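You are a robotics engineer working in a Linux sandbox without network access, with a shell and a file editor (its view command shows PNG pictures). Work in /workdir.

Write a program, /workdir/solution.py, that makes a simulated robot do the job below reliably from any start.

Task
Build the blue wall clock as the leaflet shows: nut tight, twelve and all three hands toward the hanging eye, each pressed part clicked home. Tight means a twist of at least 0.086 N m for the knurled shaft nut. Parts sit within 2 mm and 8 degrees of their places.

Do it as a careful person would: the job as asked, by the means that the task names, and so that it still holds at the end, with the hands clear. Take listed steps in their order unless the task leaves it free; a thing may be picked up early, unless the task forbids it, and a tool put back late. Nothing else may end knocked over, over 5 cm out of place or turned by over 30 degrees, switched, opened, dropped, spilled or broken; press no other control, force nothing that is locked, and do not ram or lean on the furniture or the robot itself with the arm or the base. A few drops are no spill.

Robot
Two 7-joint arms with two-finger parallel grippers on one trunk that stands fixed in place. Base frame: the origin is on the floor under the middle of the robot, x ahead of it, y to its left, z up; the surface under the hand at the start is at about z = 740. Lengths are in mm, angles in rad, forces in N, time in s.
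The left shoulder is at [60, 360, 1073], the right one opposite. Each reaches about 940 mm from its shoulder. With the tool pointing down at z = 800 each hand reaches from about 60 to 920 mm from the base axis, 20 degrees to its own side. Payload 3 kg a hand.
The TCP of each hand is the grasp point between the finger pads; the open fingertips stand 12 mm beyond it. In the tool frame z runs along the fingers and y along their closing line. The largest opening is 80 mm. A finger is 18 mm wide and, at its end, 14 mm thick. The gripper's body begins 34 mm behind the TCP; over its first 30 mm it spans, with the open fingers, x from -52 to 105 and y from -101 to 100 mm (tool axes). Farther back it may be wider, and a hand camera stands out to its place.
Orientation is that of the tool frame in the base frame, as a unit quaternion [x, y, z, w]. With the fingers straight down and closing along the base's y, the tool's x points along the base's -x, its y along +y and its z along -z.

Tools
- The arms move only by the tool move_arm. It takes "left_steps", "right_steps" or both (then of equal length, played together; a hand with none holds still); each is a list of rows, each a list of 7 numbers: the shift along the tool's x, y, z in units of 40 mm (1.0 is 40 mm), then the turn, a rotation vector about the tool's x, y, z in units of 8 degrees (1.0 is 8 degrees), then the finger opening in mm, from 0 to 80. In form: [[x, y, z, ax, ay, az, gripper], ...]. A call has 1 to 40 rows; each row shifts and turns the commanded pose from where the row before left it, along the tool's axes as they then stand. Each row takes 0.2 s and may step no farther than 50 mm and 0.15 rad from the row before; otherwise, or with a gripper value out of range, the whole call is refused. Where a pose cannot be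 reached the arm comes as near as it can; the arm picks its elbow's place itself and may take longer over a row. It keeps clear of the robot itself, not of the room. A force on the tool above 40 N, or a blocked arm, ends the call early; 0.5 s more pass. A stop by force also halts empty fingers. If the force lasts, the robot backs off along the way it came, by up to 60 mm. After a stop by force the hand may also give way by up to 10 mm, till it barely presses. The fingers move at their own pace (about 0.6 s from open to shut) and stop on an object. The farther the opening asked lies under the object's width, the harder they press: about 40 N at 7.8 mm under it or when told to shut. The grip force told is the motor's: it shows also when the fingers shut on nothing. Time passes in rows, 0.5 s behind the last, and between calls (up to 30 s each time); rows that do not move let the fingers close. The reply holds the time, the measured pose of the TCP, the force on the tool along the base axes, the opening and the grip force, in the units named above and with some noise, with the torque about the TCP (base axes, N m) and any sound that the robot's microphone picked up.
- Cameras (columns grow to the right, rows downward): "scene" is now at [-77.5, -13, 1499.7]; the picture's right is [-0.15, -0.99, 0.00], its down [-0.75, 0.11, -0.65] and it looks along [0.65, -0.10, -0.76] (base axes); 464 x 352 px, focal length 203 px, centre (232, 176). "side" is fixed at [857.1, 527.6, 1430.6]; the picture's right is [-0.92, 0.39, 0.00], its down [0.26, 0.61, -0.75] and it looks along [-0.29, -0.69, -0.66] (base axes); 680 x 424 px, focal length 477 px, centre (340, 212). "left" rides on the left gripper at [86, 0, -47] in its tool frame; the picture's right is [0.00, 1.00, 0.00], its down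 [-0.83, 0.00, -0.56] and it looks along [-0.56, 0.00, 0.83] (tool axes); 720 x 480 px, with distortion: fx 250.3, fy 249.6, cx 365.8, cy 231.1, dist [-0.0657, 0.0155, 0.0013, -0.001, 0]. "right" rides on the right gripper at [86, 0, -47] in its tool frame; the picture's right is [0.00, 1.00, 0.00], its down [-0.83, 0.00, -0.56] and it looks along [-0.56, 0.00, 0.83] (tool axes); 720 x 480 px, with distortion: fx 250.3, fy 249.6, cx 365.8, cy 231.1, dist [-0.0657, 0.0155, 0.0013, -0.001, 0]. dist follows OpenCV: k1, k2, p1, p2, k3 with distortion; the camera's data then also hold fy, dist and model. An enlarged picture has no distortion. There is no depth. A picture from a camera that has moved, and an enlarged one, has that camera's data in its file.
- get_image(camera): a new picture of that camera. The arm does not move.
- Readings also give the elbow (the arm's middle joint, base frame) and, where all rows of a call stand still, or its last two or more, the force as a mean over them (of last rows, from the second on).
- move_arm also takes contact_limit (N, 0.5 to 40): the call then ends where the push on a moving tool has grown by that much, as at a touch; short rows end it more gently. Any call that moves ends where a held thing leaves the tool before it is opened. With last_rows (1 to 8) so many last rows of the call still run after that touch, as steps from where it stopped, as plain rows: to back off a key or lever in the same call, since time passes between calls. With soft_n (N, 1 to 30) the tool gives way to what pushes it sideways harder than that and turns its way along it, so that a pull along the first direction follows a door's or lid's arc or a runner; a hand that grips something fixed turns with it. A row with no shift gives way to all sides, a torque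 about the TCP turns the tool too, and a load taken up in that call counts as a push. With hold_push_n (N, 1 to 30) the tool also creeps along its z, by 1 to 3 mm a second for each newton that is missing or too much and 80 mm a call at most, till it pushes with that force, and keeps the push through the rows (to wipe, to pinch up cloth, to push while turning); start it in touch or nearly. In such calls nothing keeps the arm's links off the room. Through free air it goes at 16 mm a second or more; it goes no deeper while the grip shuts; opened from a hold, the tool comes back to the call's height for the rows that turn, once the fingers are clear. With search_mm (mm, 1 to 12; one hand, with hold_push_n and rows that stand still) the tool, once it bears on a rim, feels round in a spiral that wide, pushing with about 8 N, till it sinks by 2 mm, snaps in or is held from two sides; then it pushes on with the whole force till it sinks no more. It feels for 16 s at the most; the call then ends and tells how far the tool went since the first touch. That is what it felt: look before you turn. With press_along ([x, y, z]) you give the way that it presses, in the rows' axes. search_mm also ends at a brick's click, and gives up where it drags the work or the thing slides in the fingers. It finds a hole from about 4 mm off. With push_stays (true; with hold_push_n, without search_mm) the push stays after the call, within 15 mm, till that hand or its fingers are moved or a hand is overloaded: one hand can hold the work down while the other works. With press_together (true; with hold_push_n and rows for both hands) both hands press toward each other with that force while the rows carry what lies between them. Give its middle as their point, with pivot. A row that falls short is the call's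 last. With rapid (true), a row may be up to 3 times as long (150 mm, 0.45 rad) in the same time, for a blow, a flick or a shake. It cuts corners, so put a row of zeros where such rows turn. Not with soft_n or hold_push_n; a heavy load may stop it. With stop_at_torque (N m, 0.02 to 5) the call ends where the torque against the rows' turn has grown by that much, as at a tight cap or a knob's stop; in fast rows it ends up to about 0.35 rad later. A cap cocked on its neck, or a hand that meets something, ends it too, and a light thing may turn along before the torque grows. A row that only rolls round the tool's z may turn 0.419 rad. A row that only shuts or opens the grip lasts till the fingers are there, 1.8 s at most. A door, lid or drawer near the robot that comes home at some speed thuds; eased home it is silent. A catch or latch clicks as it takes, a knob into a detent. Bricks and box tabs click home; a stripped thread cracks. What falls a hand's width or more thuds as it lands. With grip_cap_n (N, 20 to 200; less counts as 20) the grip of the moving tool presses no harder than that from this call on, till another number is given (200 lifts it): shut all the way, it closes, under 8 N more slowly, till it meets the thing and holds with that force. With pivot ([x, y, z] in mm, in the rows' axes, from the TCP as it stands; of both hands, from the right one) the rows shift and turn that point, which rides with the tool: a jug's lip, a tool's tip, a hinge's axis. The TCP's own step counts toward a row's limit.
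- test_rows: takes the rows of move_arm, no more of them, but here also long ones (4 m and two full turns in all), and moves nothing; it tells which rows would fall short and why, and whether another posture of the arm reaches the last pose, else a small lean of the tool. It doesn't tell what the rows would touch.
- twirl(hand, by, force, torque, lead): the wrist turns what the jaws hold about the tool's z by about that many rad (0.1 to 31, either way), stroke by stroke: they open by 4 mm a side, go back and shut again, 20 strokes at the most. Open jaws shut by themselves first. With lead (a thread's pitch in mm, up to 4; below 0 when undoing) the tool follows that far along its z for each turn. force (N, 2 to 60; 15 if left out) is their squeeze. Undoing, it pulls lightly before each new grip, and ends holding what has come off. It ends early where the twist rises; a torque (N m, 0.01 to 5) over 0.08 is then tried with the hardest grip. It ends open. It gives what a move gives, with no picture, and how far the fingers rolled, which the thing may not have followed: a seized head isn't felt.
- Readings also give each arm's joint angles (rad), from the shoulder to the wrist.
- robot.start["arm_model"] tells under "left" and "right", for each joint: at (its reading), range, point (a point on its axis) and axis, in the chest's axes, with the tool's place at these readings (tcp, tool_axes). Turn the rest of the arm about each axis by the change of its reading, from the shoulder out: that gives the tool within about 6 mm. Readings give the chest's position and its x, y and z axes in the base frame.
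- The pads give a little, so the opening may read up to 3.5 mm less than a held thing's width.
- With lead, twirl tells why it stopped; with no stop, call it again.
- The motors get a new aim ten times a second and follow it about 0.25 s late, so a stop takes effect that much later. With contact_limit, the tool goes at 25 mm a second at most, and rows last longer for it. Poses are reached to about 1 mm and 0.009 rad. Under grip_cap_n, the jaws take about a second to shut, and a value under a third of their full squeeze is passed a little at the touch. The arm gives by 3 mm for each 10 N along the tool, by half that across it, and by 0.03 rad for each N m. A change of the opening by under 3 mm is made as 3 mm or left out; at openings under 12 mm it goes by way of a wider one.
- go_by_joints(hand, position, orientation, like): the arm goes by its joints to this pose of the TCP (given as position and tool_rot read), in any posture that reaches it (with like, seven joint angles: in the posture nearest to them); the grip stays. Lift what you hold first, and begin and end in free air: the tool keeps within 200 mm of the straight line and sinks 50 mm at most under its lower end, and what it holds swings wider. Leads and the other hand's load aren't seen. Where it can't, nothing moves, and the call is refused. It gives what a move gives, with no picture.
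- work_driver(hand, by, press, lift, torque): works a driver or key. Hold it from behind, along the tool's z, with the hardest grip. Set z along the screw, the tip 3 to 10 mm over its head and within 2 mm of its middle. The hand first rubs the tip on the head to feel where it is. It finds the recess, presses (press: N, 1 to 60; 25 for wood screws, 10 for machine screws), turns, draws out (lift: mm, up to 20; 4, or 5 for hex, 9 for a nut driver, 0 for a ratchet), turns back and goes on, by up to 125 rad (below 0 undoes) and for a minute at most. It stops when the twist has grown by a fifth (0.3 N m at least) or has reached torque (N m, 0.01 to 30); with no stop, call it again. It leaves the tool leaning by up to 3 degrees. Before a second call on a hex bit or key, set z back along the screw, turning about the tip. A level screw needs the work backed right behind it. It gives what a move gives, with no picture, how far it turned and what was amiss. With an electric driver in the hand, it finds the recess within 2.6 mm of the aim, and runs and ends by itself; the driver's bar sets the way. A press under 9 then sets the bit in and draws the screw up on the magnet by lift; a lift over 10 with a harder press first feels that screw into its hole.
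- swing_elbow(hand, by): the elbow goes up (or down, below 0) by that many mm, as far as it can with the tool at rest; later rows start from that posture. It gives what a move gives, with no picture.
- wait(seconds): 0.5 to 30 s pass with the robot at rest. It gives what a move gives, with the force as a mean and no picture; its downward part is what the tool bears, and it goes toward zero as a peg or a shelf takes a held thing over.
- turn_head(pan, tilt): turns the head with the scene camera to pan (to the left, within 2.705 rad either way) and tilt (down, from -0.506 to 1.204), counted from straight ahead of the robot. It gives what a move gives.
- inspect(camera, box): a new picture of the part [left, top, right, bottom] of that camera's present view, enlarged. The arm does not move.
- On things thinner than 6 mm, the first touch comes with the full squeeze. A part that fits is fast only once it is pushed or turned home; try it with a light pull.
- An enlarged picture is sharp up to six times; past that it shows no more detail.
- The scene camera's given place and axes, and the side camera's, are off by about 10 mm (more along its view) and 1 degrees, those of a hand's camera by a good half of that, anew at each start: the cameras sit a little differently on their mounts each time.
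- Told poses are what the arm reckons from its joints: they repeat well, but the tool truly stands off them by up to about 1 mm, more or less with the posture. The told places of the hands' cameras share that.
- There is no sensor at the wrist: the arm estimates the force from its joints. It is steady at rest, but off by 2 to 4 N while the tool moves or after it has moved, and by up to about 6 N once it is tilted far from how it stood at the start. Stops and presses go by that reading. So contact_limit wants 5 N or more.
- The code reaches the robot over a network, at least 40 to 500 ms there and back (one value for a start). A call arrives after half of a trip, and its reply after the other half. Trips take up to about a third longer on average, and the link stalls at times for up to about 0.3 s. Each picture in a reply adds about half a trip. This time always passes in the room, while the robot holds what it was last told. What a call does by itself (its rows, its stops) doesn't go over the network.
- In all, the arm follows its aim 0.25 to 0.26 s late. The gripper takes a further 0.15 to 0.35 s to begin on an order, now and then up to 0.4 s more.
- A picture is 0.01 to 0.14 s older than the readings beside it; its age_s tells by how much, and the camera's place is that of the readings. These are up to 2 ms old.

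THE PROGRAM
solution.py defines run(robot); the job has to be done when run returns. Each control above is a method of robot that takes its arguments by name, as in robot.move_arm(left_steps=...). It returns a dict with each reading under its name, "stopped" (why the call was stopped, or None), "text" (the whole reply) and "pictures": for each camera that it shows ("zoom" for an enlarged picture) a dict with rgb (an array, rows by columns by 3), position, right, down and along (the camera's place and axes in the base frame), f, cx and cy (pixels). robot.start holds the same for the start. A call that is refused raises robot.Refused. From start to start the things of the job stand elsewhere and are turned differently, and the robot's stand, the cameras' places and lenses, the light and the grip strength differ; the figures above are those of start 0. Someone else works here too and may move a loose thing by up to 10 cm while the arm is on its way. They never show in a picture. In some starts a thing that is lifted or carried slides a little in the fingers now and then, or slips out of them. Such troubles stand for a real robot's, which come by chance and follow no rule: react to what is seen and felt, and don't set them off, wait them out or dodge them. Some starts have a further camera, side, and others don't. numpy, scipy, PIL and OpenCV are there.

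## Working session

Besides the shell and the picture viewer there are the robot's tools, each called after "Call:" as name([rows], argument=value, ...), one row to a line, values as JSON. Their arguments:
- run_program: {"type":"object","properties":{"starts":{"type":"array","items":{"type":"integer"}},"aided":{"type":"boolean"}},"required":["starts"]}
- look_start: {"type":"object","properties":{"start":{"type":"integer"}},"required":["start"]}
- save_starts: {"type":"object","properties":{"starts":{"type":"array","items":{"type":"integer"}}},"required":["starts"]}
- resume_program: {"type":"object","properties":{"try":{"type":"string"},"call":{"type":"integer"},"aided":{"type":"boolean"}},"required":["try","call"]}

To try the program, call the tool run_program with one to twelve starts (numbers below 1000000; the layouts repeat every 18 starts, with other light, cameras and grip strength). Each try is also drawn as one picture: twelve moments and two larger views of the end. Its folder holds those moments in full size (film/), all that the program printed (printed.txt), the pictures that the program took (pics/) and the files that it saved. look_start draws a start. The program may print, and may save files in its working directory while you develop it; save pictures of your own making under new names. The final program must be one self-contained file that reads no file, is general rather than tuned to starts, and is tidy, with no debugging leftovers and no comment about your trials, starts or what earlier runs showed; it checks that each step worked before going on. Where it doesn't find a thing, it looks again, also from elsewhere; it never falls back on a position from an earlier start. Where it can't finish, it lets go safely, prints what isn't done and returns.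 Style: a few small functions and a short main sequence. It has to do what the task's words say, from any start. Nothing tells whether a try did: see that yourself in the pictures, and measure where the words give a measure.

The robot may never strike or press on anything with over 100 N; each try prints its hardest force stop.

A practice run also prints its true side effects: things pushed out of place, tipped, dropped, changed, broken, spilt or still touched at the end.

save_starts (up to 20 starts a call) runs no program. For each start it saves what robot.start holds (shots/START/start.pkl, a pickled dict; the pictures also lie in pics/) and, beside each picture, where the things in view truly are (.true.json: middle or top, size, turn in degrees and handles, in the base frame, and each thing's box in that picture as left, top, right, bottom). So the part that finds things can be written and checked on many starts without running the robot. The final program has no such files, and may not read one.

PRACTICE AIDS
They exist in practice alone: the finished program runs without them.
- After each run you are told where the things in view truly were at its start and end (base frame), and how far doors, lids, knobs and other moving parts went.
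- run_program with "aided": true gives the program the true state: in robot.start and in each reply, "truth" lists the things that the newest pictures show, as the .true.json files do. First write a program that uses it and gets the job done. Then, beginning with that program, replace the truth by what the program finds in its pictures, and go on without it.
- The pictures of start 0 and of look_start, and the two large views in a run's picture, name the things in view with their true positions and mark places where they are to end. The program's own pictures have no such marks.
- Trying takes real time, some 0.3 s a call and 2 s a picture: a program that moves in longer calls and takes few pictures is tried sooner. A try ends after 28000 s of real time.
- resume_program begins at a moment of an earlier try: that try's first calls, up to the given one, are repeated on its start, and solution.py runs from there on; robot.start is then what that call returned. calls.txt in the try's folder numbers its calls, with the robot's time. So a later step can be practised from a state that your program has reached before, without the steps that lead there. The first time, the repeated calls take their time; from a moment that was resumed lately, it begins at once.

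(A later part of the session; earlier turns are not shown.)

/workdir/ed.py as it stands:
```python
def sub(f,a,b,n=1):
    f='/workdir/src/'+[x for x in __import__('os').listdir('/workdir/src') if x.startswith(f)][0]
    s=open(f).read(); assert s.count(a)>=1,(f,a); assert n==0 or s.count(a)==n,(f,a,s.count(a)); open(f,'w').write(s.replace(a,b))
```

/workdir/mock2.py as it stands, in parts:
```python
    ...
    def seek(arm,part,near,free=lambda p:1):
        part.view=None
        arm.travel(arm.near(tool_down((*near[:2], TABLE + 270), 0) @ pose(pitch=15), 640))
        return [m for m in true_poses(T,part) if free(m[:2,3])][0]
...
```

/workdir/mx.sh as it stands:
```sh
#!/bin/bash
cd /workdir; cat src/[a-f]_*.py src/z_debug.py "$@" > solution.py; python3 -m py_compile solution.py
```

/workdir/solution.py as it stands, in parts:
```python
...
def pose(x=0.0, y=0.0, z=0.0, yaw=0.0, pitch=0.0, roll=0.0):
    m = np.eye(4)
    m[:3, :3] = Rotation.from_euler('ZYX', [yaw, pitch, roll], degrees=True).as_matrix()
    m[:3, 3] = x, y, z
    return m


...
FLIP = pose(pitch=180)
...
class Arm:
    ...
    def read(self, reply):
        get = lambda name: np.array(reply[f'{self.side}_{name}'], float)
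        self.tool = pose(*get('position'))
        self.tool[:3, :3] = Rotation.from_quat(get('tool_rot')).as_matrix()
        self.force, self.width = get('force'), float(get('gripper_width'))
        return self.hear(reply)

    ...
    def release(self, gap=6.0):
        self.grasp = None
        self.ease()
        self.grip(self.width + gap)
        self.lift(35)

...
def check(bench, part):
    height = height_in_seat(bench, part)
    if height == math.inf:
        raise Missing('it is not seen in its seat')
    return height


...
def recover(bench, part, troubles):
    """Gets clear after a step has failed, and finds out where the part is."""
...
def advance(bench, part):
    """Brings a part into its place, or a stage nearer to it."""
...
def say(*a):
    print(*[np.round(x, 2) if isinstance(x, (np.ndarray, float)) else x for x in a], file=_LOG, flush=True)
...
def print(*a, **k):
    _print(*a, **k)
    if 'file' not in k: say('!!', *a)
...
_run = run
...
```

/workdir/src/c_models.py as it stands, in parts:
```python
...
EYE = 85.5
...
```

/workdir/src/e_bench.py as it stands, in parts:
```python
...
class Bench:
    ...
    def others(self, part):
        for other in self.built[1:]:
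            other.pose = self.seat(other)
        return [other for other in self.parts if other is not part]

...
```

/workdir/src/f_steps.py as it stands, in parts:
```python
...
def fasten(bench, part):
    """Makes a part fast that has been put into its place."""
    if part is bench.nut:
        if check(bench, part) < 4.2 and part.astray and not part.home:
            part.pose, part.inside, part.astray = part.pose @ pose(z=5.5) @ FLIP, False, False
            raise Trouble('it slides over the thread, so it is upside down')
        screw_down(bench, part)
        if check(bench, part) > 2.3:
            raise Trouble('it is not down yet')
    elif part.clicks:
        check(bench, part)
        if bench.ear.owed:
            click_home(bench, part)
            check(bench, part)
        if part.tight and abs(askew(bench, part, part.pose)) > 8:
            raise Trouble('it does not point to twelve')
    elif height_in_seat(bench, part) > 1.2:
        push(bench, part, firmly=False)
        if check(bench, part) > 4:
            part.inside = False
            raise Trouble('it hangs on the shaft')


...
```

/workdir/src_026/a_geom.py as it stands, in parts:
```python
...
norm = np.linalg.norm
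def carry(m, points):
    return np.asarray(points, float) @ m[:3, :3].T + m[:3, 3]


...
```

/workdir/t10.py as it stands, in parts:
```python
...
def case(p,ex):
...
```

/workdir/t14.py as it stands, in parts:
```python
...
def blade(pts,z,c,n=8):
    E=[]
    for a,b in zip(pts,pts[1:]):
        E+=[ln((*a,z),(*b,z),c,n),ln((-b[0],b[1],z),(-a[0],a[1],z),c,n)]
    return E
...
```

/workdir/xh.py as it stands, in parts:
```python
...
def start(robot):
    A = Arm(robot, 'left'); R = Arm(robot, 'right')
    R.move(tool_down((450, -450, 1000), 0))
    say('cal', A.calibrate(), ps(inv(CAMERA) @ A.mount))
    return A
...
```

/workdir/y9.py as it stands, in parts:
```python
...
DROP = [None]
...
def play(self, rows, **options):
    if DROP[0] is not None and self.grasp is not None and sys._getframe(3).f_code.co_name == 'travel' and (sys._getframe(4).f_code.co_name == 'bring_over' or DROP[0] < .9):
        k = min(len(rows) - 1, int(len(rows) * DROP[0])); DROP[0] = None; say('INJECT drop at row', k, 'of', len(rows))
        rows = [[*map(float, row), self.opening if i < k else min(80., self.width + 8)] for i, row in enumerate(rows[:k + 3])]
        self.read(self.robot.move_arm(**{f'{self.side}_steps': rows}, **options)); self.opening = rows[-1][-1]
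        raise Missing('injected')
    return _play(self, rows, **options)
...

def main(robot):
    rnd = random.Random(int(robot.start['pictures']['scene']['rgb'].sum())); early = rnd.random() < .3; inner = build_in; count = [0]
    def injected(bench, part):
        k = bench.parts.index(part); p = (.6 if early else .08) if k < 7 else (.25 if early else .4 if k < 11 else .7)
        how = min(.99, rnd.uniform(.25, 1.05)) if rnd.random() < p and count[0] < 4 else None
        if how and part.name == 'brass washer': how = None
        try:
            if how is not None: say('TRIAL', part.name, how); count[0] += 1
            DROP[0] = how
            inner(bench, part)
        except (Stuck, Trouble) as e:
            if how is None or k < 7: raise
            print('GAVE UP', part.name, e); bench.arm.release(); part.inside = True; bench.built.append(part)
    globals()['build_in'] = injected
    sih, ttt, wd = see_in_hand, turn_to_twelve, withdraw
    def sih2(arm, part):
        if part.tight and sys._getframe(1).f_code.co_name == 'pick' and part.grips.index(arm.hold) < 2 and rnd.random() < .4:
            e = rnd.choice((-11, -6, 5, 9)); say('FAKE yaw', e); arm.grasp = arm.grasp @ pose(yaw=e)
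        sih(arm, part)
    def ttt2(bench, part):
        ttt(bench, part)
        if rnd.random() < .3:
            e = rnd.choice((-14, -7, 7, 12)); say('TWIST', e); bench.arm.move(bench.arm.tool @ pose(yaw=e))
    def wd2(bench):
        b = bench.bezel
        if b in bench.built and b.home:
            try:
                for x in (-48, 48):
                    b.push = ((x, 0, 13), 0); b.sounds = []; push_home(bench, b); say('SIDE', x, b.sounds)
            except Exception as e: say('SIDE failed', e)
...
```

```bash
cd /workdir; python3 - <<'E'
from ed import sub
sub('f_', "check(bench, part) < 4.2 and", "check(bench, part) < 4 and")
s=open('y9.py').read()
head=s[:s.index('def main(robot):')].replace('rows[:k + 3]','rows[:k + 2]')
open('y10.py','w').write(head+'''def main(robot):
    rnd = random.Random(int(robot.start['pictures']['scene']['rgb'].sum())); flip = rnd.random() < .4; inner = build_in; count = [0]
    def injected(bench, part):
        k = bench.parts.index(part); p = (.1, .1, .2, .15, .1, 0, .35 * (not flip), .35, .35, .35, .35, .4, .4, .5, .25)[k]
        how = min(.99, rnd.uniform(.25, 1.05)) if rnd.random() < p and count[0] < 4 else None
        try:
            if how is not None: say('TRIAL', part.name, how); count[0] += 1
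            DROP[0] = how
            if part is bench.nut and flip:
                say('TRIAL flip'); count[0] += 1; part.pose = part.pose @ pose(z=5.5) @ FLIP
                try:
                    while not part.inside: advance(bench, part)
                except Trouble as e:
                    print('flip failed', e); recover(bench, part, [e])
                part.astray = True
            inner(bench, part)
        except (Stuck, Trouble) as e:
            if how is None or k < 7: raise
            print('GAVE UP', part.name, e); bench.arm.release(); part.inside = True; bench.ear.owed = 0; bench.built.append(part)
    globals()['build_in'] = injected
    _run(robot)
''')
E
./mx.sh y10.py; python3 -c "
import ast;ast.parse(open('solution.py').read())"; cat mock3.py | head -60; rm -rf src_027; cp -r src src_027
```

```text
"""kinematic dry run with a little world: slips, fallen parts"""
import sys, pickle, json, glob, time, random, traceback
from lib import *
import lib
from mock2 import things, true_poses
G=lib.__dict__
class Robot:
    class Refused(Exception): pass
    def __init__(s,k):
        s.start=pickle.load(open(f'/workdir/shots/{k}/start.pkl','rb')); s.r={a:b for a,b in s.start.items() if a!='pictures'}; s.r.update(text='',stopped=None); s.t=0; s.n=0; s.w={'left':0,'right':0}; s.bad=set(); s.slip=None
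    def wait(s,seconds): return dict(s.r)
    def go_by_joints(s,hand,position,orientation,like):
        json.dumps([position,orientation,like]); s.r[hand+'_position']=np.array(position); s.r[hand+'_tool_rot']=orientation; return dict(s.r)
    def move_arm(s,**kw):
        s.t+=.7; s.n+=1; json.dumps(kw)
        for h in('left','right'):
            rows=kw.get(h+'_steps',[]); assert len(rows)<=40
            cut=random.randrange(len(rows)) if rows and s.slip and len(rows)>3 and norm(np.sum(rows,0)[:3])>1 else None
            for i,row in enumerate(rows):
                assert norm(row[:3])<=1.25 and (norm(row[3:6])*8<=8.59 or not any(row[:5]) and row[5]<3) and 0<=row[6]<=80,row
                q=Rot.from_quat(s.r[h+'_tool_rot']); p=s.r[h+'_position']=np.array(s.r[h+'_position'])+q.apply(np.array(row[:3])*40)
                q=q*Rot.from_rotvec(np.radians(np.array(row[3:6])*8)); s.r[h+'_tool_rot']=q.as_quat(); s.r[h+'_gripper_width']=max(row[6],s.w[h]); s.t+=.2
                if q.as_matrix()[2,2]<-.9:
                    sp=norm(p[:2]-[60,360 if h=='left' else -360])
                    if sp>800 or math.hypot(sp-88,p[2]-866)<205: s.bad.add((h[0],int(sp/10)*10,'>'.join(f.name for f in traceback.extract_stack()[-7:-3])))
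                if i==cut:
                    f=s.slip; s.slip=None; f(p); s.w[h]=0; s.r[h+'_gripper_width']=0
                    return dict(s.r,text='left the tool',stopped='left')
        return dict(s.r,text='heard: snap' if 'search_mm' in kw or 'contact_limit' in kw else '')
def trial(k,seed,p):
    random.seed(seed); BB=[None]; bi=G.setdefault('_bi',Bench.__init__); Bench.__init__=lambda s,r:(BB.__setitem__(0,s),bi(s,r))[1]
    T=things(k); R=Robot(k); out=[]; spin=[0]; W={}
    def seek(arm,part,near,free=lambda p:1):
        part.view=None
        arm.travel(arm.near(tool_down((*near[:2], TABLE + 270), 0) @ pose(pitch=15), 640))
        c=[m for m in ([W[part.name]] if part.name in W else true_poses(T,part)) if free(m[:2,3])]
        if not c: raise Stuck('unseen '+part.name)
        return c[0]
    def see(arm,part,guess,within,turn=5,variants=0,depth=0,side=2):
        assert not(part.name in('case','movement') and BB[0].dial.inside),part.name
        if turn==40: spin[0]+=1; guess=guess@pose(yaw=35 if spin[0]<31 else -10)
        q=0.1 if part.name in W and depth and norm((W[part.name]-guess)[:2,3])>within+3 else 1
        return raised(guess,2-depth if depth else 0),q,(type('V',(),dict(eye=(arm.tool@arm.mount)[:3,3])),None)
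    d0=G.setdefault('_dn',G['draw_nearer']); h0=G.setdefault('_ho',G['hand_over']); t0=G.setdefault('_take',Arm.take); r0=G.setdefault('_grip',Arm.grip)
    def fall(part):
        def f(at):
            n=part.name.split()[0]; lean=random.choice({'stud':[180,90,49],'short':[0,180],'long':[0,180],'sweep':[0,180]}.get(n,[0]))
            z=TABLE+{'stud':4,'battery':7,'dial':4}.get(n,1.4)
            W[part.name]=pose(at[0]+random.uniform(-15,15),at[1]+random.uniform(-15,15),z+25*(norm(at[:2]-BB[0].case.pose[:2,3])<60),random.uniform(0,360),lean); out.append(f'[{n} {lean}]')
        return f
    def take(self,part,grip):
        R.w[self.side]=grip.width; t0(self,part,grip); W.pop(part.name,0)
        out.append(f'{part.name[:3]}{self.side[0].upper()}')
        if random.random()<p and not part.inside: R.slip=fall(part)
    def grip(self,opening,**kw):
        if opening>R.w[self.side]: R.w[self.side]=0
        elif 'grip_cap_n' in kw and not R.w[self.side]: R.w[self.side]=16.3
        if opening>10 and self is BB[0].arm: R.slip=None
        r0(self,opening,**kw)
    def dn(b,s): out.append(f'DRAG'); d0(b,s)
```

```bash
cd /workdir; timeout 500 python3 -u mock3.py 12 2>&1 | grep -v "left the fingers\|not seen in its seat" | cut -c1-250 | tail -40
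```

```text
8 108 470s [] movL [movement 0] movL batL [battery 0] batL rubL [rubber 0] rubL diaL braL nutL stuL [stud 49] <Stopped: unseen stud at 12. Not done: stud at 12, stud at 3, stud at 6, stud at 9, short hand, long hand, sweep hand, bezel>
14 114 956s [('r', 820, 'take>grip>grip>stay')] stuL shoL [short 0] shoL lonL sweL [sweep 0] sweL [sweep 0] sweL bezR [bezel 0] bezL [bezel 0] bezL <The clock is built.>
17 217 85s [] movL batL [battery 0] <Stopped: unseen battery. Not done: battery, rubber washer, dial, brass washer, nut, stud at 12, stud at 3, stud at 6, stud at 9, short hand, long hand, sweep hand, bezel>
17 717 839s [('r', 820, 'release>grip>grip>stay')] stuL stuL shoL lonL [long 0] lonL [long 180] lonL [long 180] lonL lonR [long 0] lonL sweL bezR <The clock is built.>
11 1111 817s [] [stud 180] stuR stuL stuL stuL stuL shoL lonL DRAG diaL sweR bezR [bezel 0] bezR [bezel 0] <Stopped: unseen bezel. Not done: bezel>
178 216
```

```bash
cd /workdir; cat > e6.py <<'E'
from ed import sub
sub('e_', "def seek(arm, part, near, free=lambda point: True):", "def seek(arm, part, near, free=lambda m: True):")
sub('e_', "possible = lambda m: free(m[:2, 3]) and", "possible = lambda m: free(m) and")
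sub('e_', "free = lambda point: all(other.distance(point) > 6 for other in known)", "free = lambda m: all(other.distance(m[:2, 3]) > 6 for other in known)")
sub('e_', '''        alike = [other for other in self.others(part) if other.size < 60 and other is not self.movement
                 and (not other.inside or other.edges is part.edges or other.tight)]
        taken = [carry(self.case.pose, (0, EYE, 0))[:2], *(other.pose[:2, 3] for other in alike)]
''', '''        alike = [other for other in self.others(part) if max(part.size, other.size) < 60 and other is not self.movement
                 and (not other.inside or other.edges is part.edges or other.tight)]
        taken = [carry(self.case.pose, (0, EYE, 0))[:2], *(other.middle(other.pose) for other in alike)]
''')
sub('e_', "lambda point: norm(np.subtract(taken, point), axis=1).min() > 6)", "lambda m: norm(taken - part.middle(m), axis=1).min() > 6)")
sub('c_p', '''    def distance(self, point):''', '''    def middle(self, m):
        """Where on the table its middle is at a pose; that of a hand lies on its blade."""
        return carry(m, (0, 20 * self.tight, 0))[:2]

    def distance(self, point):''')
E
python3 e6.py; sed -i 's/if free(m\[:2,3\])\]/if free(m)]/' mock2.py mock3.py; timeout 500 python3 -u mock3.py 6 2>&1 | grep -v "left the fingers\|not seen in its seat" | cut -c1-250 | tail; ./mx.sh y10.py; rm -rf src_027; cp -r src src_027; df -h /workdir | tail -1
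```

```text
8 108 470s [] movL [movement 0] movL batL [battery 0] batL rubL [rubber 0] rubL diaL braL nutL stuL [stud 49] <Stopped: unseen stud at 12. Not done: stud at 12, stud at 3, stud at 6, stud at 9, short hand, long hand, sweep hand, bezel>
14 114 956s [('r', 820, 'take>grip>grip>stay')] stuL shoL [short 0] shoL lonL sweL [sweep 0] sweL [sweep 0] sweL bezR [bezel 0] bezL [bezel 0] bezL <The clock is built.>
17 217 85s [] movL batL [battery 0] <Stopped: unseen battery. Not done: battery, rubber washer, dial, brass washer, nut, stud at 12, stud at 3, stud at 6, stud at 9, short hand, long hand, sweep hand, bezel>
89 108
/dev/vda        252G  3.8G   78G   5% /
```

```bash
cd /workdir && ls && wc -l src/*.py solution.py && cat y10.py && cat mx.sh mk.sh
```

```text
__pycache__
at.sh
base.py
cmp2.py
dev.py
dialcal.pkl
dialmarks.pkl
dialmarks2.pkl
e1.py
e2.py
e3.py
e4.py
e5.py
e6.py
ed.py
f.sh
fing.pkl
fitb.py
fitb2.py
lay.py
lg.sh
lib.py
mk.sh
mock.py
mock2.py
mock3.py
mont.py
mounts.pkl
mx.sh
old
ov.py
pics
reach.py
replay.py
runs
sh.py
shots
solution.py
src
src_019
src_020
src_021
src_022
src_023
src_024
src_025
src_026
src_027
st1.py
start0
studcases.pkl
sv.py
t1.py
t10.py
t11.py
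t12.py
t13.py
t14.py
t15.py
t16.py
t17.py
t18.py
t19.py
t2.py
t20.py
t21.py
t22.py
t23.py
t24.py
t25.py
t26.py
t27.py
t28.py
t28b.py
t28c.py
t29.py
t3.py
t30.py
t31.py
t32.py
t33.py
t34.py
t35.py
t36.py
t37.py
t38.py
t39.py
t4.py
t40.py
t41.py
t42.py
t43.py
t44.py
t45.py
t5.py
t6.py
t7.py
t8.py
t9.py
tri.py
tri2.py
x1.py
x2.py
x3.py
x4.py
x5.py
x6.py
xh.py
y1.py
y10.py
y2.py
y3.py
y4.py
y5.py
y6.py
y7.py
y8.py
y9.py
   106 src/a_geom.py
   205 src/b_vision.py
    59 src/b_where.py
   137 src/c_models.py
   172 src/c_parts.py
   205 src/d_arm.py
   303 src/e_bench.py
   379 src/f_steps.py
   114 src/z_debug.py
  1715 solution.py
  3395 total

import random
TRUE = {'stud':'hour stud','short':'short clock hand','long':'long clock hand','sweep':'sweep hand', 'nut': 'knurled shaft nut', 'brass': 'brass shaft washer', 'rubber': 'rubber shaft washer', 'battery': 'clock battery', 'bezel': 'glazed clock bezel'}
DROP = [None]
_play = Arm.play
def play(self, rows, **options):
    if DROP[0] is not None and self.grasp is not None and sys._getframe(3).f_code.co_name == 'travel' and (sys._getframe(4).f_code.co_name == 'bring_over' or DROP[0] < .9):
        k = min(len(rows) - 1, int(len(rows) * DROP[0])); DROP[0] = None; say('INJECT drop at row', k, 'of', len(rows))
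        rows = [[*map(float, row), self.opening if i < k else min(80., self.width + 8)] for i, row in enumerate(rows[:k + 2])]
        self.read(self.robot.move_arm(**{f'{self.side}_steps': rows}, **options)); self.opening = rows[-1][-1]
        raise Missing('injected')
    return _play(self, rows, **options)
Arm.play = play

def main(robot):
    rnd = random.Random(int(robot.start['pictures']['scene']['rgb'].sum())); flip = rnd.random() < .4; inner = build_in; count = [0]
    def injected(bench, part):
        k = bench.parts.index(part); p = (.1, .1, .2, .15, .1, 0, .35 * (not flip), .35, .35, .35, .35, .4, .4, .5, .25)[k]
        how = min(.99, rnd.uniform(.25, 1.05)) if rnd.random() < p and count[0] < 4 else None
        try:
            if how is not None: say('TRIAL', part.name, how); count[0] += 1
            DROP[0] = how
            if part is bench.nut and flip:
                say('TRIAL flip'); count[0] += 1; part.pose = part.pose @ pose(z=5.5) @ FLIP
                try:
                    while not part.inside: advance(bench, part)
                except Trouble as e:
                    print('flip failed', e); recover(bench, part, [e])
                part.astray = True
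            inner(bench, part)
        except (Stuck, Trouble) as e:
            if how is None or k < 7: raise
            print('GAVE UP', part.name, e); bench.arm.release(); part.inside = True; bench.ear.owed = 0; bench.built.append(part)
    globals()['build_in'] = injected
    _run(robot)
#!/bin/bash
cd /workdir; cat src/[a-f]_*.py src/z_debug.py "$@" > solution.py; python3 -m py_compile solution.py
#!/bin/bash
cat "$@" > /workdir/solution.py
```

```bash
cd /workdir && cat src/a_geom.py src/b_vision.py src/b_where.py
```

```text
"""Builds the blue wall clock as its leaflet shows.

Each part is found roughly by its colour and then exactly by fitting a model of its edges to an
enlarged picture of a hand camera. The same fit on the fingers tells how that camera is mounted.
Lengths are in mm, angles in degrees, poses are 4 x 4 matrices. A part's own frame has z up and
y toward twelve o'clock.
"""
import collections
import contextlib
import dataclasses
import itertools
import math
import re

import cv2
import numpy as np
from scipy import ndimage
from scipy.spatial.distance import cdist
from scipy.spatial.transform import Rotation


class Trouble(Exception):
    """A step did not work."""


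class Missing(Trouble):
    """A part is not where it was."""


class Stuck(Exception):
    """The job cannot go on."""


# ---------------------------------------------------------------- poses

def pose(x=0.0, y=0.0, z=0.0, yaw=0.0, pitch=0.0, roll=0.0):
    m = np.eye(4)
    m[:3, :3] = Rotation.from_euler('ZYX', [yaw, pitch, roll], degrees=True).as_matrix()
    m[:3, 3] = x, y, z
    return m


inv = np.linalg.inv
norm = np.linalg.norm


def carry(m, points):
    return np.asarray(points, float) @ m[:3, :3].T + m[:3, 3]


def wrap(angle, period=360.0):
    return (angle + period / 2) % period - period / 2


def around(limit, pitch):
    return np.arange(-round(limit / pitch), round(limit / pitch) + 1) * pitch


def yaw_of(m):
    return math.degrees(math.atan2(-m[0, 1], m[1, 1]))


def lean_of(m):
    """How far a part leans from upright."""
    return math.degrees(math.acos(np.clip(m[2, 2], -1, 1)))


def slant_of(tool):
    """How far the fingers are from pointing down."""
    return 180 - lean_of(tool)


def angle_between(a, b):
    return math.degrees(Rotation.from_matrix(a[:3, :3].T @ b[:3, :3]).magnitude())


def level(m):
    return pose(*m[:3, 3], yaw_of(m))


def unrolled(m):
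    return pose(*m[:3, 3], math.degrees(math.atan2(m[1, 0], m[0, 0])), -math.degrees(math.asin(m[2, 0])))


def raised(m, dz):
    return pose(z=dz) @ m


def leans(*angles):
    """Turns that lean a thing by these angles, in eight directions."""
    return [pose(yaw=way) @ pose(pitch=angle) @ pose(yaw=-way) for angle in angles for way in range(0, 360, 45)]


def tool_down(point, yaw):
    """The tool pose at a point with the fingers down; at yaw 0 its camera looks ahead."""
    return pose(*point, yaw, 180)


def upright(tool, point):
    """The tool turned about a point till its fingers point down."""
    turned = tool_down((0, 0, 0), yaw_of(tool))
    return pose(*point - carry(turned, carry(inv(tool), point))) @ turned


def back(tool, distance):
    return tool @ pose(z=-distance)


# ---------------------------------------------------------------- edge models and their fit
# A model is an array with a row for each point of an edge: place, tangent, and the colour that
# the left of the tangent has more of than the right (ANY: unknown).

ANY = (0.0, 0.0, 0.0)
LIGHT = (0.58, 0.58, 0.58)
DARK = (-0.58, -0.58, -0.58)
PALE = (0.2, 0.5, 0.85)
RED = (0.75, -0.45, -0.45)
GREEN = (-0.7, 0.7, 0.0)
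GOLD = (0.7, 0.45, -0.55)


def line(a, b, colour=ANY, gap=1.0):
    a, b = np.array(a, float), np.array(b, float)
    n = max(2, round(norm(b - a) / gap))
    places = a + np.outer(np.linspace(0.12, 0.88, n), b - a)
    return np.c_[places, np.tile([*(b - a) / norm(b - a), *colour], (n, 1))]


def outline(corners, z, colour=ANY, gap=1.0):
    """A level polygon, its corners counter-clockwise; the colour is that of its inside."""
    pairs = zip(corners, [*corners[1:], corners[0]])
    return np.vstack([line((*a, z), (*b, z), colour, gap) for a, b in pairs])


def circle(radius, z, colour=ANY, n=40, at=(0, 0), middle=0.0, span=360.0):
    """A level circle, or an arc about the direction middle; the colour is that of its inside."""
    a = np.radians(middle + span * ((np.arange(n) + 0.5) / n - 0.5))
    c, s = np.cos(a), np.sin(a)
    return np.c_[at[0] + radius * c, at[1] + radius * s, np.full(n, z), -s, c, np.zeros(n),
                 np.tile(colour, (n, 1))]


def bearing(eye, at=(0, 0)):
    return math.degrees(math.atan2(eye[1] - at[1], eye[0] - at[0]))


def disc(radius, bottom, top, eye, colour, n=16):
    """The outline of an upright cylinder as seen from the eye."""
    return np.vstack([circle(radius, top, colour, n, middle=bearing(eye) + 180, span=165),
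                      circle(radius, bottom, colour, n, middle=bearing(eye), span=165)])


def mirrored(edges):
    """The edges and their image across the y axis."""
    return np.vstack([edges, edges * [-1, 1, 1, 1, -1, -1, 1, 1, 1]])


def placed(m, edges):
    return np.c_[carry(m, edges[:, :3]), edges[:, 3:6] @ m[:3, :3].T, edges[:, 6:]]


class View:
    """A picture without distortion, taken from the hand at a pose of the tool."""

    def __init__(self, picture, tool, mount, opening=None):
        self.rgb = cv2.GaussianBlur(picture['rgb'].astype(np.float32), (0, 0), 0.7)
        self.f = picture['f']
        self.centre = np.array([picture['cx'], picture['cy']]) - 0.5
        self.camera = tool @ mount
        self.eye = self.camera[:3, 3]
        self.tool, self.opening = tool, opening

    def pixels(self, points):
        q = (np.asarray(points, float) - self.eye) @ self.camera[:3, :3]
        return self.centre + self.f * q[..., :2] / np.maximum(q[..., 2:], 1.0)

    def scale(self, point):
        """Pixels to the mm at a point."""
        return self.f / max(20.0, (point - self.eye) @ self.camera[:3, 2])

    def shows(self, uv, margin=3):
        size = np.array(self.rgb.shape[1::-1])
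        return ((uv > margin) & (uv < size - 1 - margin)).all(-1)

    def clear(self, points):
        """Which of the points the hand and its fingers do not hide."""
        if self.opening is None:
            return np.ones(len(points), bool)
        eye, points = carry(inv(self.tool), self.eye), carry(inv(self.tool), points)
        hidden = points[:, 2] - eye[2] < 0.25 * (eye[0] - points[:, 0])
        for x in (9, 3, -3, -9):
            share = (x - eye[0]) / np.minimum(points[:, 0] - eye[0], -1e-3)
            _, y, z = (eye + share[:, None] * (points - eye)).T
            beside = np.abs(y) - self.opening / 2
            inner, outer = np.where(z < -7, 9, -0.4), 15.5 + (-6 - z).clip(0) * 0.8
            hidden |= (share < 1.01) & (z < 12.5) & (beside > inner) & (beside < outer)
        return ~hidden

    def sample(self, uv, image=None):
        flat = uv.reshape(len(uv), -1, 2).astype(np.float32)
        image = self.rgb if image is None else image
        values = cv2.remap(image, flat, None, cv2.INTER_LINEAR, borderMode=cv2.BORDER_REPLICATE)
        return values.reshape(*uv.shape[:-1], -1)

    def edges(self, model, m):
        """The edges of a model at a pose that the picture can show."""
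        edges = placed(m, model(carry(inv(m), self.eye)))
        seen = self.clear(edges[:, :3]) & self.shows(self.pixels(edges[:, :3]))
        return edges[seen] if seen.mean() > 0.1 else edges

    def project(self, edges):
        """Pixels of the edge points, and the unit normals to the left of their tangents."""
        uv = self.pixels(edges[..., :3])
        along = self.pixels(edges[..., :3] + 0.05 * edges[..., 3:6]) - uv
        along /= norm(along, axis=-1, keepdims=True) + 1e-9
        return uv, along[..., ::-1] * [1, -1]

    def edge_offsets(self, edges, reach):
        """For each edge point: pixels to the picture's edge along its normal, and its strength."""
        uv, normal = self.project(edges)
        steps = np.arange(-math.ceil(reach) - 2, math.ceil(reach) + 3)
        across = uv[:, None] + steps[:, None] * normal[:, None]
        along = normal[:, None, ::-1] * [1, -1]
        profile = sum(self.sample(across + k * along) for k in (-2, 0, 2)) / 3
        rise = contrast(profile[:, 2:] - profile[:, :-2], edges[:, None, 6:])
        before, peak, after = rise[:, :-2], rise[:, 1:-1], rise[:, 2:]
        merit = np.sqrt(peak.clip(0)) * np.exp(-0.7 * (steps[2:-2] / reach) ** 2)
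        pick = np.arange(len(uv)), (merit * (peak >= before) * (peak >= after)).argmax(1)
        before, peak, after = before[pick], peak[pick], after[pick]
        fraction = 0.5 * (after - before) / np.maximum(2 * peak - before - after, 1e-3)
        strength = ((peak - 3) / 7).clip(0, 1) * (peak >= before) * (peak >= after) * self.shows(uv)
        return steps[2:-2][pick[1]] + fraction.clip(-1, 1), strength, uv, normal

    def scan(self, model, poses, step):
        """How well a model's edges lie on the picture's at each of many poses, a step apart."""
        blur = max(1.0, 0.45 * step * self.scale(poses[len(poses) // 2][:3, 3]))
        soft = cv2.GaussianBlur(self.rgb, (0, 0), blur) * blur * 2.5
        dv, du = np.gradient(soft, axis=(0, 1))
        scores = []
        for _, group in itertools.groupby(poses, key=lambda m: m[:3, :3].round(3).tobytes()):
            group = np.array(list(group))
            middle = group[len(group) // 2]
            edges = self.edges(model, middle)
            share = len(edges) / len(model(carry(inv(middle), self.eye)))
            edges = edges[::1 + len(edges) // 160]
            normal = self.project(edges)[1]
            uv = self.pixels(edges[:, :3] + (group[:, None, :3, 3] - middle[:3, 3]))
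            rise = contrast(self.sample(uv, du) * normal[:, :1] + self.sample(uv, dv) * normal[:, 1:], edges[:, 6:])
            scores.append(share * (rise / (np.abs(rise) + 25) * self.shows(uv)).mean(1))
        return np.concatenate(scores)


def contrast(change, colour):
    return np.where(colour.any(-1), (change * colour).sum(-1), 0.8 * norm(change, axis=-1))


def fit(sights, start, slack, reach=2.0):
    """Moves a pose till the models lie on the edges of their views; sights are (view, model).

    A model is a function of the camera's place in the part's frame. slack is how far the pose
    may be expected to move: x, y, z, and the turns about these. Returns the pose and the share
    of the edge points that the pictures bear out.
    """
    m, moved = start.copy(), np.zeros(6)
    prior = np.diag(1 / (np.r_[slack[:3], np.radians(slack[3:])] + 1e-5) ** 2)
    for shrink in (1, 1, 0.6, 0.6, 0.35, 0.35, 0.2, 0, 0, 0):
        rows, errors, weights, agree = [], [], [], []
        for view, model in sights:
            edges = view.edges(model, m)
            scale = view.scale(edges[:, :3].mean(0))
            width = max(3.0, reach * shrink * scale)
            offset, strength, uv, normal = view.edge_offsets(edges, width)
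            slope = np.stack([((view.pixels(edges[:, :3] + d) - uv) * normal).sum(1) * 100
                              for d in np.eye(3) / 100], 1)
            rows.append(np.c_[slope, np.cross(edges[:, :3] - m[:3, 3], slope)])
            errors.append(offset)
            weights.append(strength / (1 + (offset / (0.33 * width)) ** 2) ** 2 / (0.33 * width) ** 2)
            agree.append((strength > 0.3) & (np.abs(offset) < max(1.3, 0.12 * scale)))
        rows, errors, weights = np.vstack(rows), np.concatenate(errors), np.concatenate(weights)
        step = np.linalg.solve(rows.T * weights @ rows + prior, rows.T * weights @ errors - prior @ moved)
        moved += step
        m[:3, 3] += step[:3]
        m[:3, :3] = Rotation.from_rotvec(step[3:]).as_matrix() @ m[:3, :3]
    return m, np.concatenate(agree).mean()


def meet(eyes, points):
    """Where the lines of sight from some eyes through some points meet."""
    across = [np.eye(3) - np.outer(ray, ray) / (ray @ ray) for ray in np.subtract(points, eyes)]
    return np.linalg.solve(sum(across), sum(a @ eye for a, eye in zip(across, eyes)))


def locate(sights, guess, within, slack, turns=(np.eye(4),), step=1.0, patience=0):
    """Searches so many mm along x, y and z around a guess, with these turns, and fits the best.

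    As long as no fit is good, up to patience more turns are fitted.
    """
    shifts = np.array(list(itertools.product(*(around(limit, step) for limit in within))))
    poses = np.repeat([guess @ turn for turn in turns], len(shifts), 0)
    poses[:, :3, 3] += np.tile(shifts, (len(turns), 1))
    scores = sum(view.scan(model, poses, step) for view, model in sights)
    tried = []
    for m in poses[np.argsort(-scores)[:200]]:
        if all(norm(m[:3, 3] - t[:3, 3]) > 2.1 * step or norm(m[:3, :3] - t[:3, :3]) > 0.3 for t in tried):
            tried.append(m)
    found = [fit(sights, m, slack, 1.5 * step) for m in tried[:4]]
    each = scores.reshape(len(turns), -1).argmax(1) + np.arange(0, len(poses), len(shifts))
    for m in poses[each[np.argsort(-scores[each])[:patience]]]:
        if max(agree for _, agree in found) < 0.75:
            found.append(fit(sights, m, slack, 1.5 * step))
    return max(found, key=lambda pair: pair[1])


# ---------------------------------------------------------------- colour patches and their search
# A tint is log(red / green), log(blue / green) and the log of the brightness over the mat's.

BROWN = [(0.4, -0.28, -0.4), (0.39, -0.32, -0.05)]
BLUE = [(-0.24, 0.61, -0.07)]
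BLACK = [(0.05, -0.06, -0.65), (0.05, -0.06, -0.35)]
LEAF = [(-0.5, -0.4, 0.1)]
SCARLET = [(1.2, -0.18, 0.05), (0.9, -0.22, 0.05), (0.6, -0.15, 0.4)]
WHITE = [(0.05, -0.09, 0.95)]
BRASS = [(0.24, -0.8, 0.55), (0.05, -0.65, 0.9), (0.25, -1.1, 0.4)]
SHINY = BRASS + [(0.27, -0.8, 0.1), (0.35, -0.95, -0.35), (0.02, -0.35, 1.05)]

Patch = collections.namedtuple('Patch', 'tints radius hole start end', defaults=(0, (0, 0), None))


def patch_weights(patch, points):
    """A patch is what lies within its radius of a point or line; it counts against its surroundings."""
    way = np.subtract(patch.end or patch.start, patch.start)
    share = ((points - patch.start) @ way / max(way @ way, 1e-9)).clip(0, 1)
    distance = norm(points - patch.start - share[..., None] * way, axis=-1)
    inside = (distance >= patch.hole) & (distance <= patch.radius)
    around = (distance > patch.radius + 2) & (distance < patch.radius * 1.2 + 7) | (distance < patch.hole - 2)
    return inside / inside.sum() - around / around.sum()


def likely_poses(view, part, centre, radius):
    """Where a part's patches match the picture, within a radius of a centre and at its height: (score, pose)."""
    pitch = 1.0 if radius < 200 else 1.5
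    grid = lambda half: np.dstack(np.meshgrid(*[around(half, pitch)] * 2))
    floor, window = grid(radius) + centre[:2], grid(part.size + 15)
    uv = view.pixels(np.dstack([floor, np.full(floor.shape[:2], centre[2] + part.top)]))
    logs, shown = np.log(view.sample(uv) + 6), view.shows(uv)
    grey = shown & (np.ptp(logs, axis=-1) < 0.2) & (floor[..., 0] > centre[0])
    usual = np.percentile(logs[grey], 40) if grey.any() else logs.mean()
    tints = np.dstack([logs[..., 0] - logs[..., 1], logs[..., 2] - logs[..., 1], logs.mean(-1) - usual])
    alike = lambda tint: np.exp(-(((tints - tint) / (0.2, 0.25, 0.45)) ** 2).sum(-1)) * shown
    turns = [pose(yaw=yaw) for yaw in range(0, 360, 10 if len(part.patches) > 1 else 360)]
    turns += [lie for lie in part.lies if part.doubt and part.size > 60]
    ray = (view.eye - centre) / (view.eye - centre)[2]
    scores = 1.0
    for patch in part.patches:
        likeness = np.max([alike(tint) for tint in patch.tints], 0).astype(np.float32)
        kernels = [patch_weights(patch, window @ inv(turn[:2, :2] - np.outer(ray[:2], turn[2, :2])).T) for turn in turns]
        matches = np.array([cv2.filter2D(likeness, -1, kernel) for kernel in kernels])
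        scores = scores * (matches.clip(0) + 0.03) ** (1 / len(part.patches))
    best = scores.max(0)
    peaks = np.argwhere((best == ndimage.maximum_filter(best, 21)) & (best > 0.13))
    return [(best[i, j], pose(*floor[i, j], centre[2]) @ turns[scores[:, i, j].argmax()]) for i, j in peaks]


def wood_near(view, point, height):
    """Points around a point where the picture shows a broad piece of wood, taken to be at this height."""
    points = np.dstack([*np.meshgrid(*[around(90, 3)] * 2), np.zeros((61, 61))]) + (*point[:2], height)
    uv = view.pixels(points)
    red, _, blue = np.log(view.sample(uv) + 6).transpose(2, 0, 1)
    warmth = red - blue - np.median([0, *(red - blue)[np.abs(red - blue) < 0.28]])
    return points[ndimage.binary_opening((warmth > 0.28) & (warmth < 0.95) & view.shows(uv), np.ones((4, 4)))]
```

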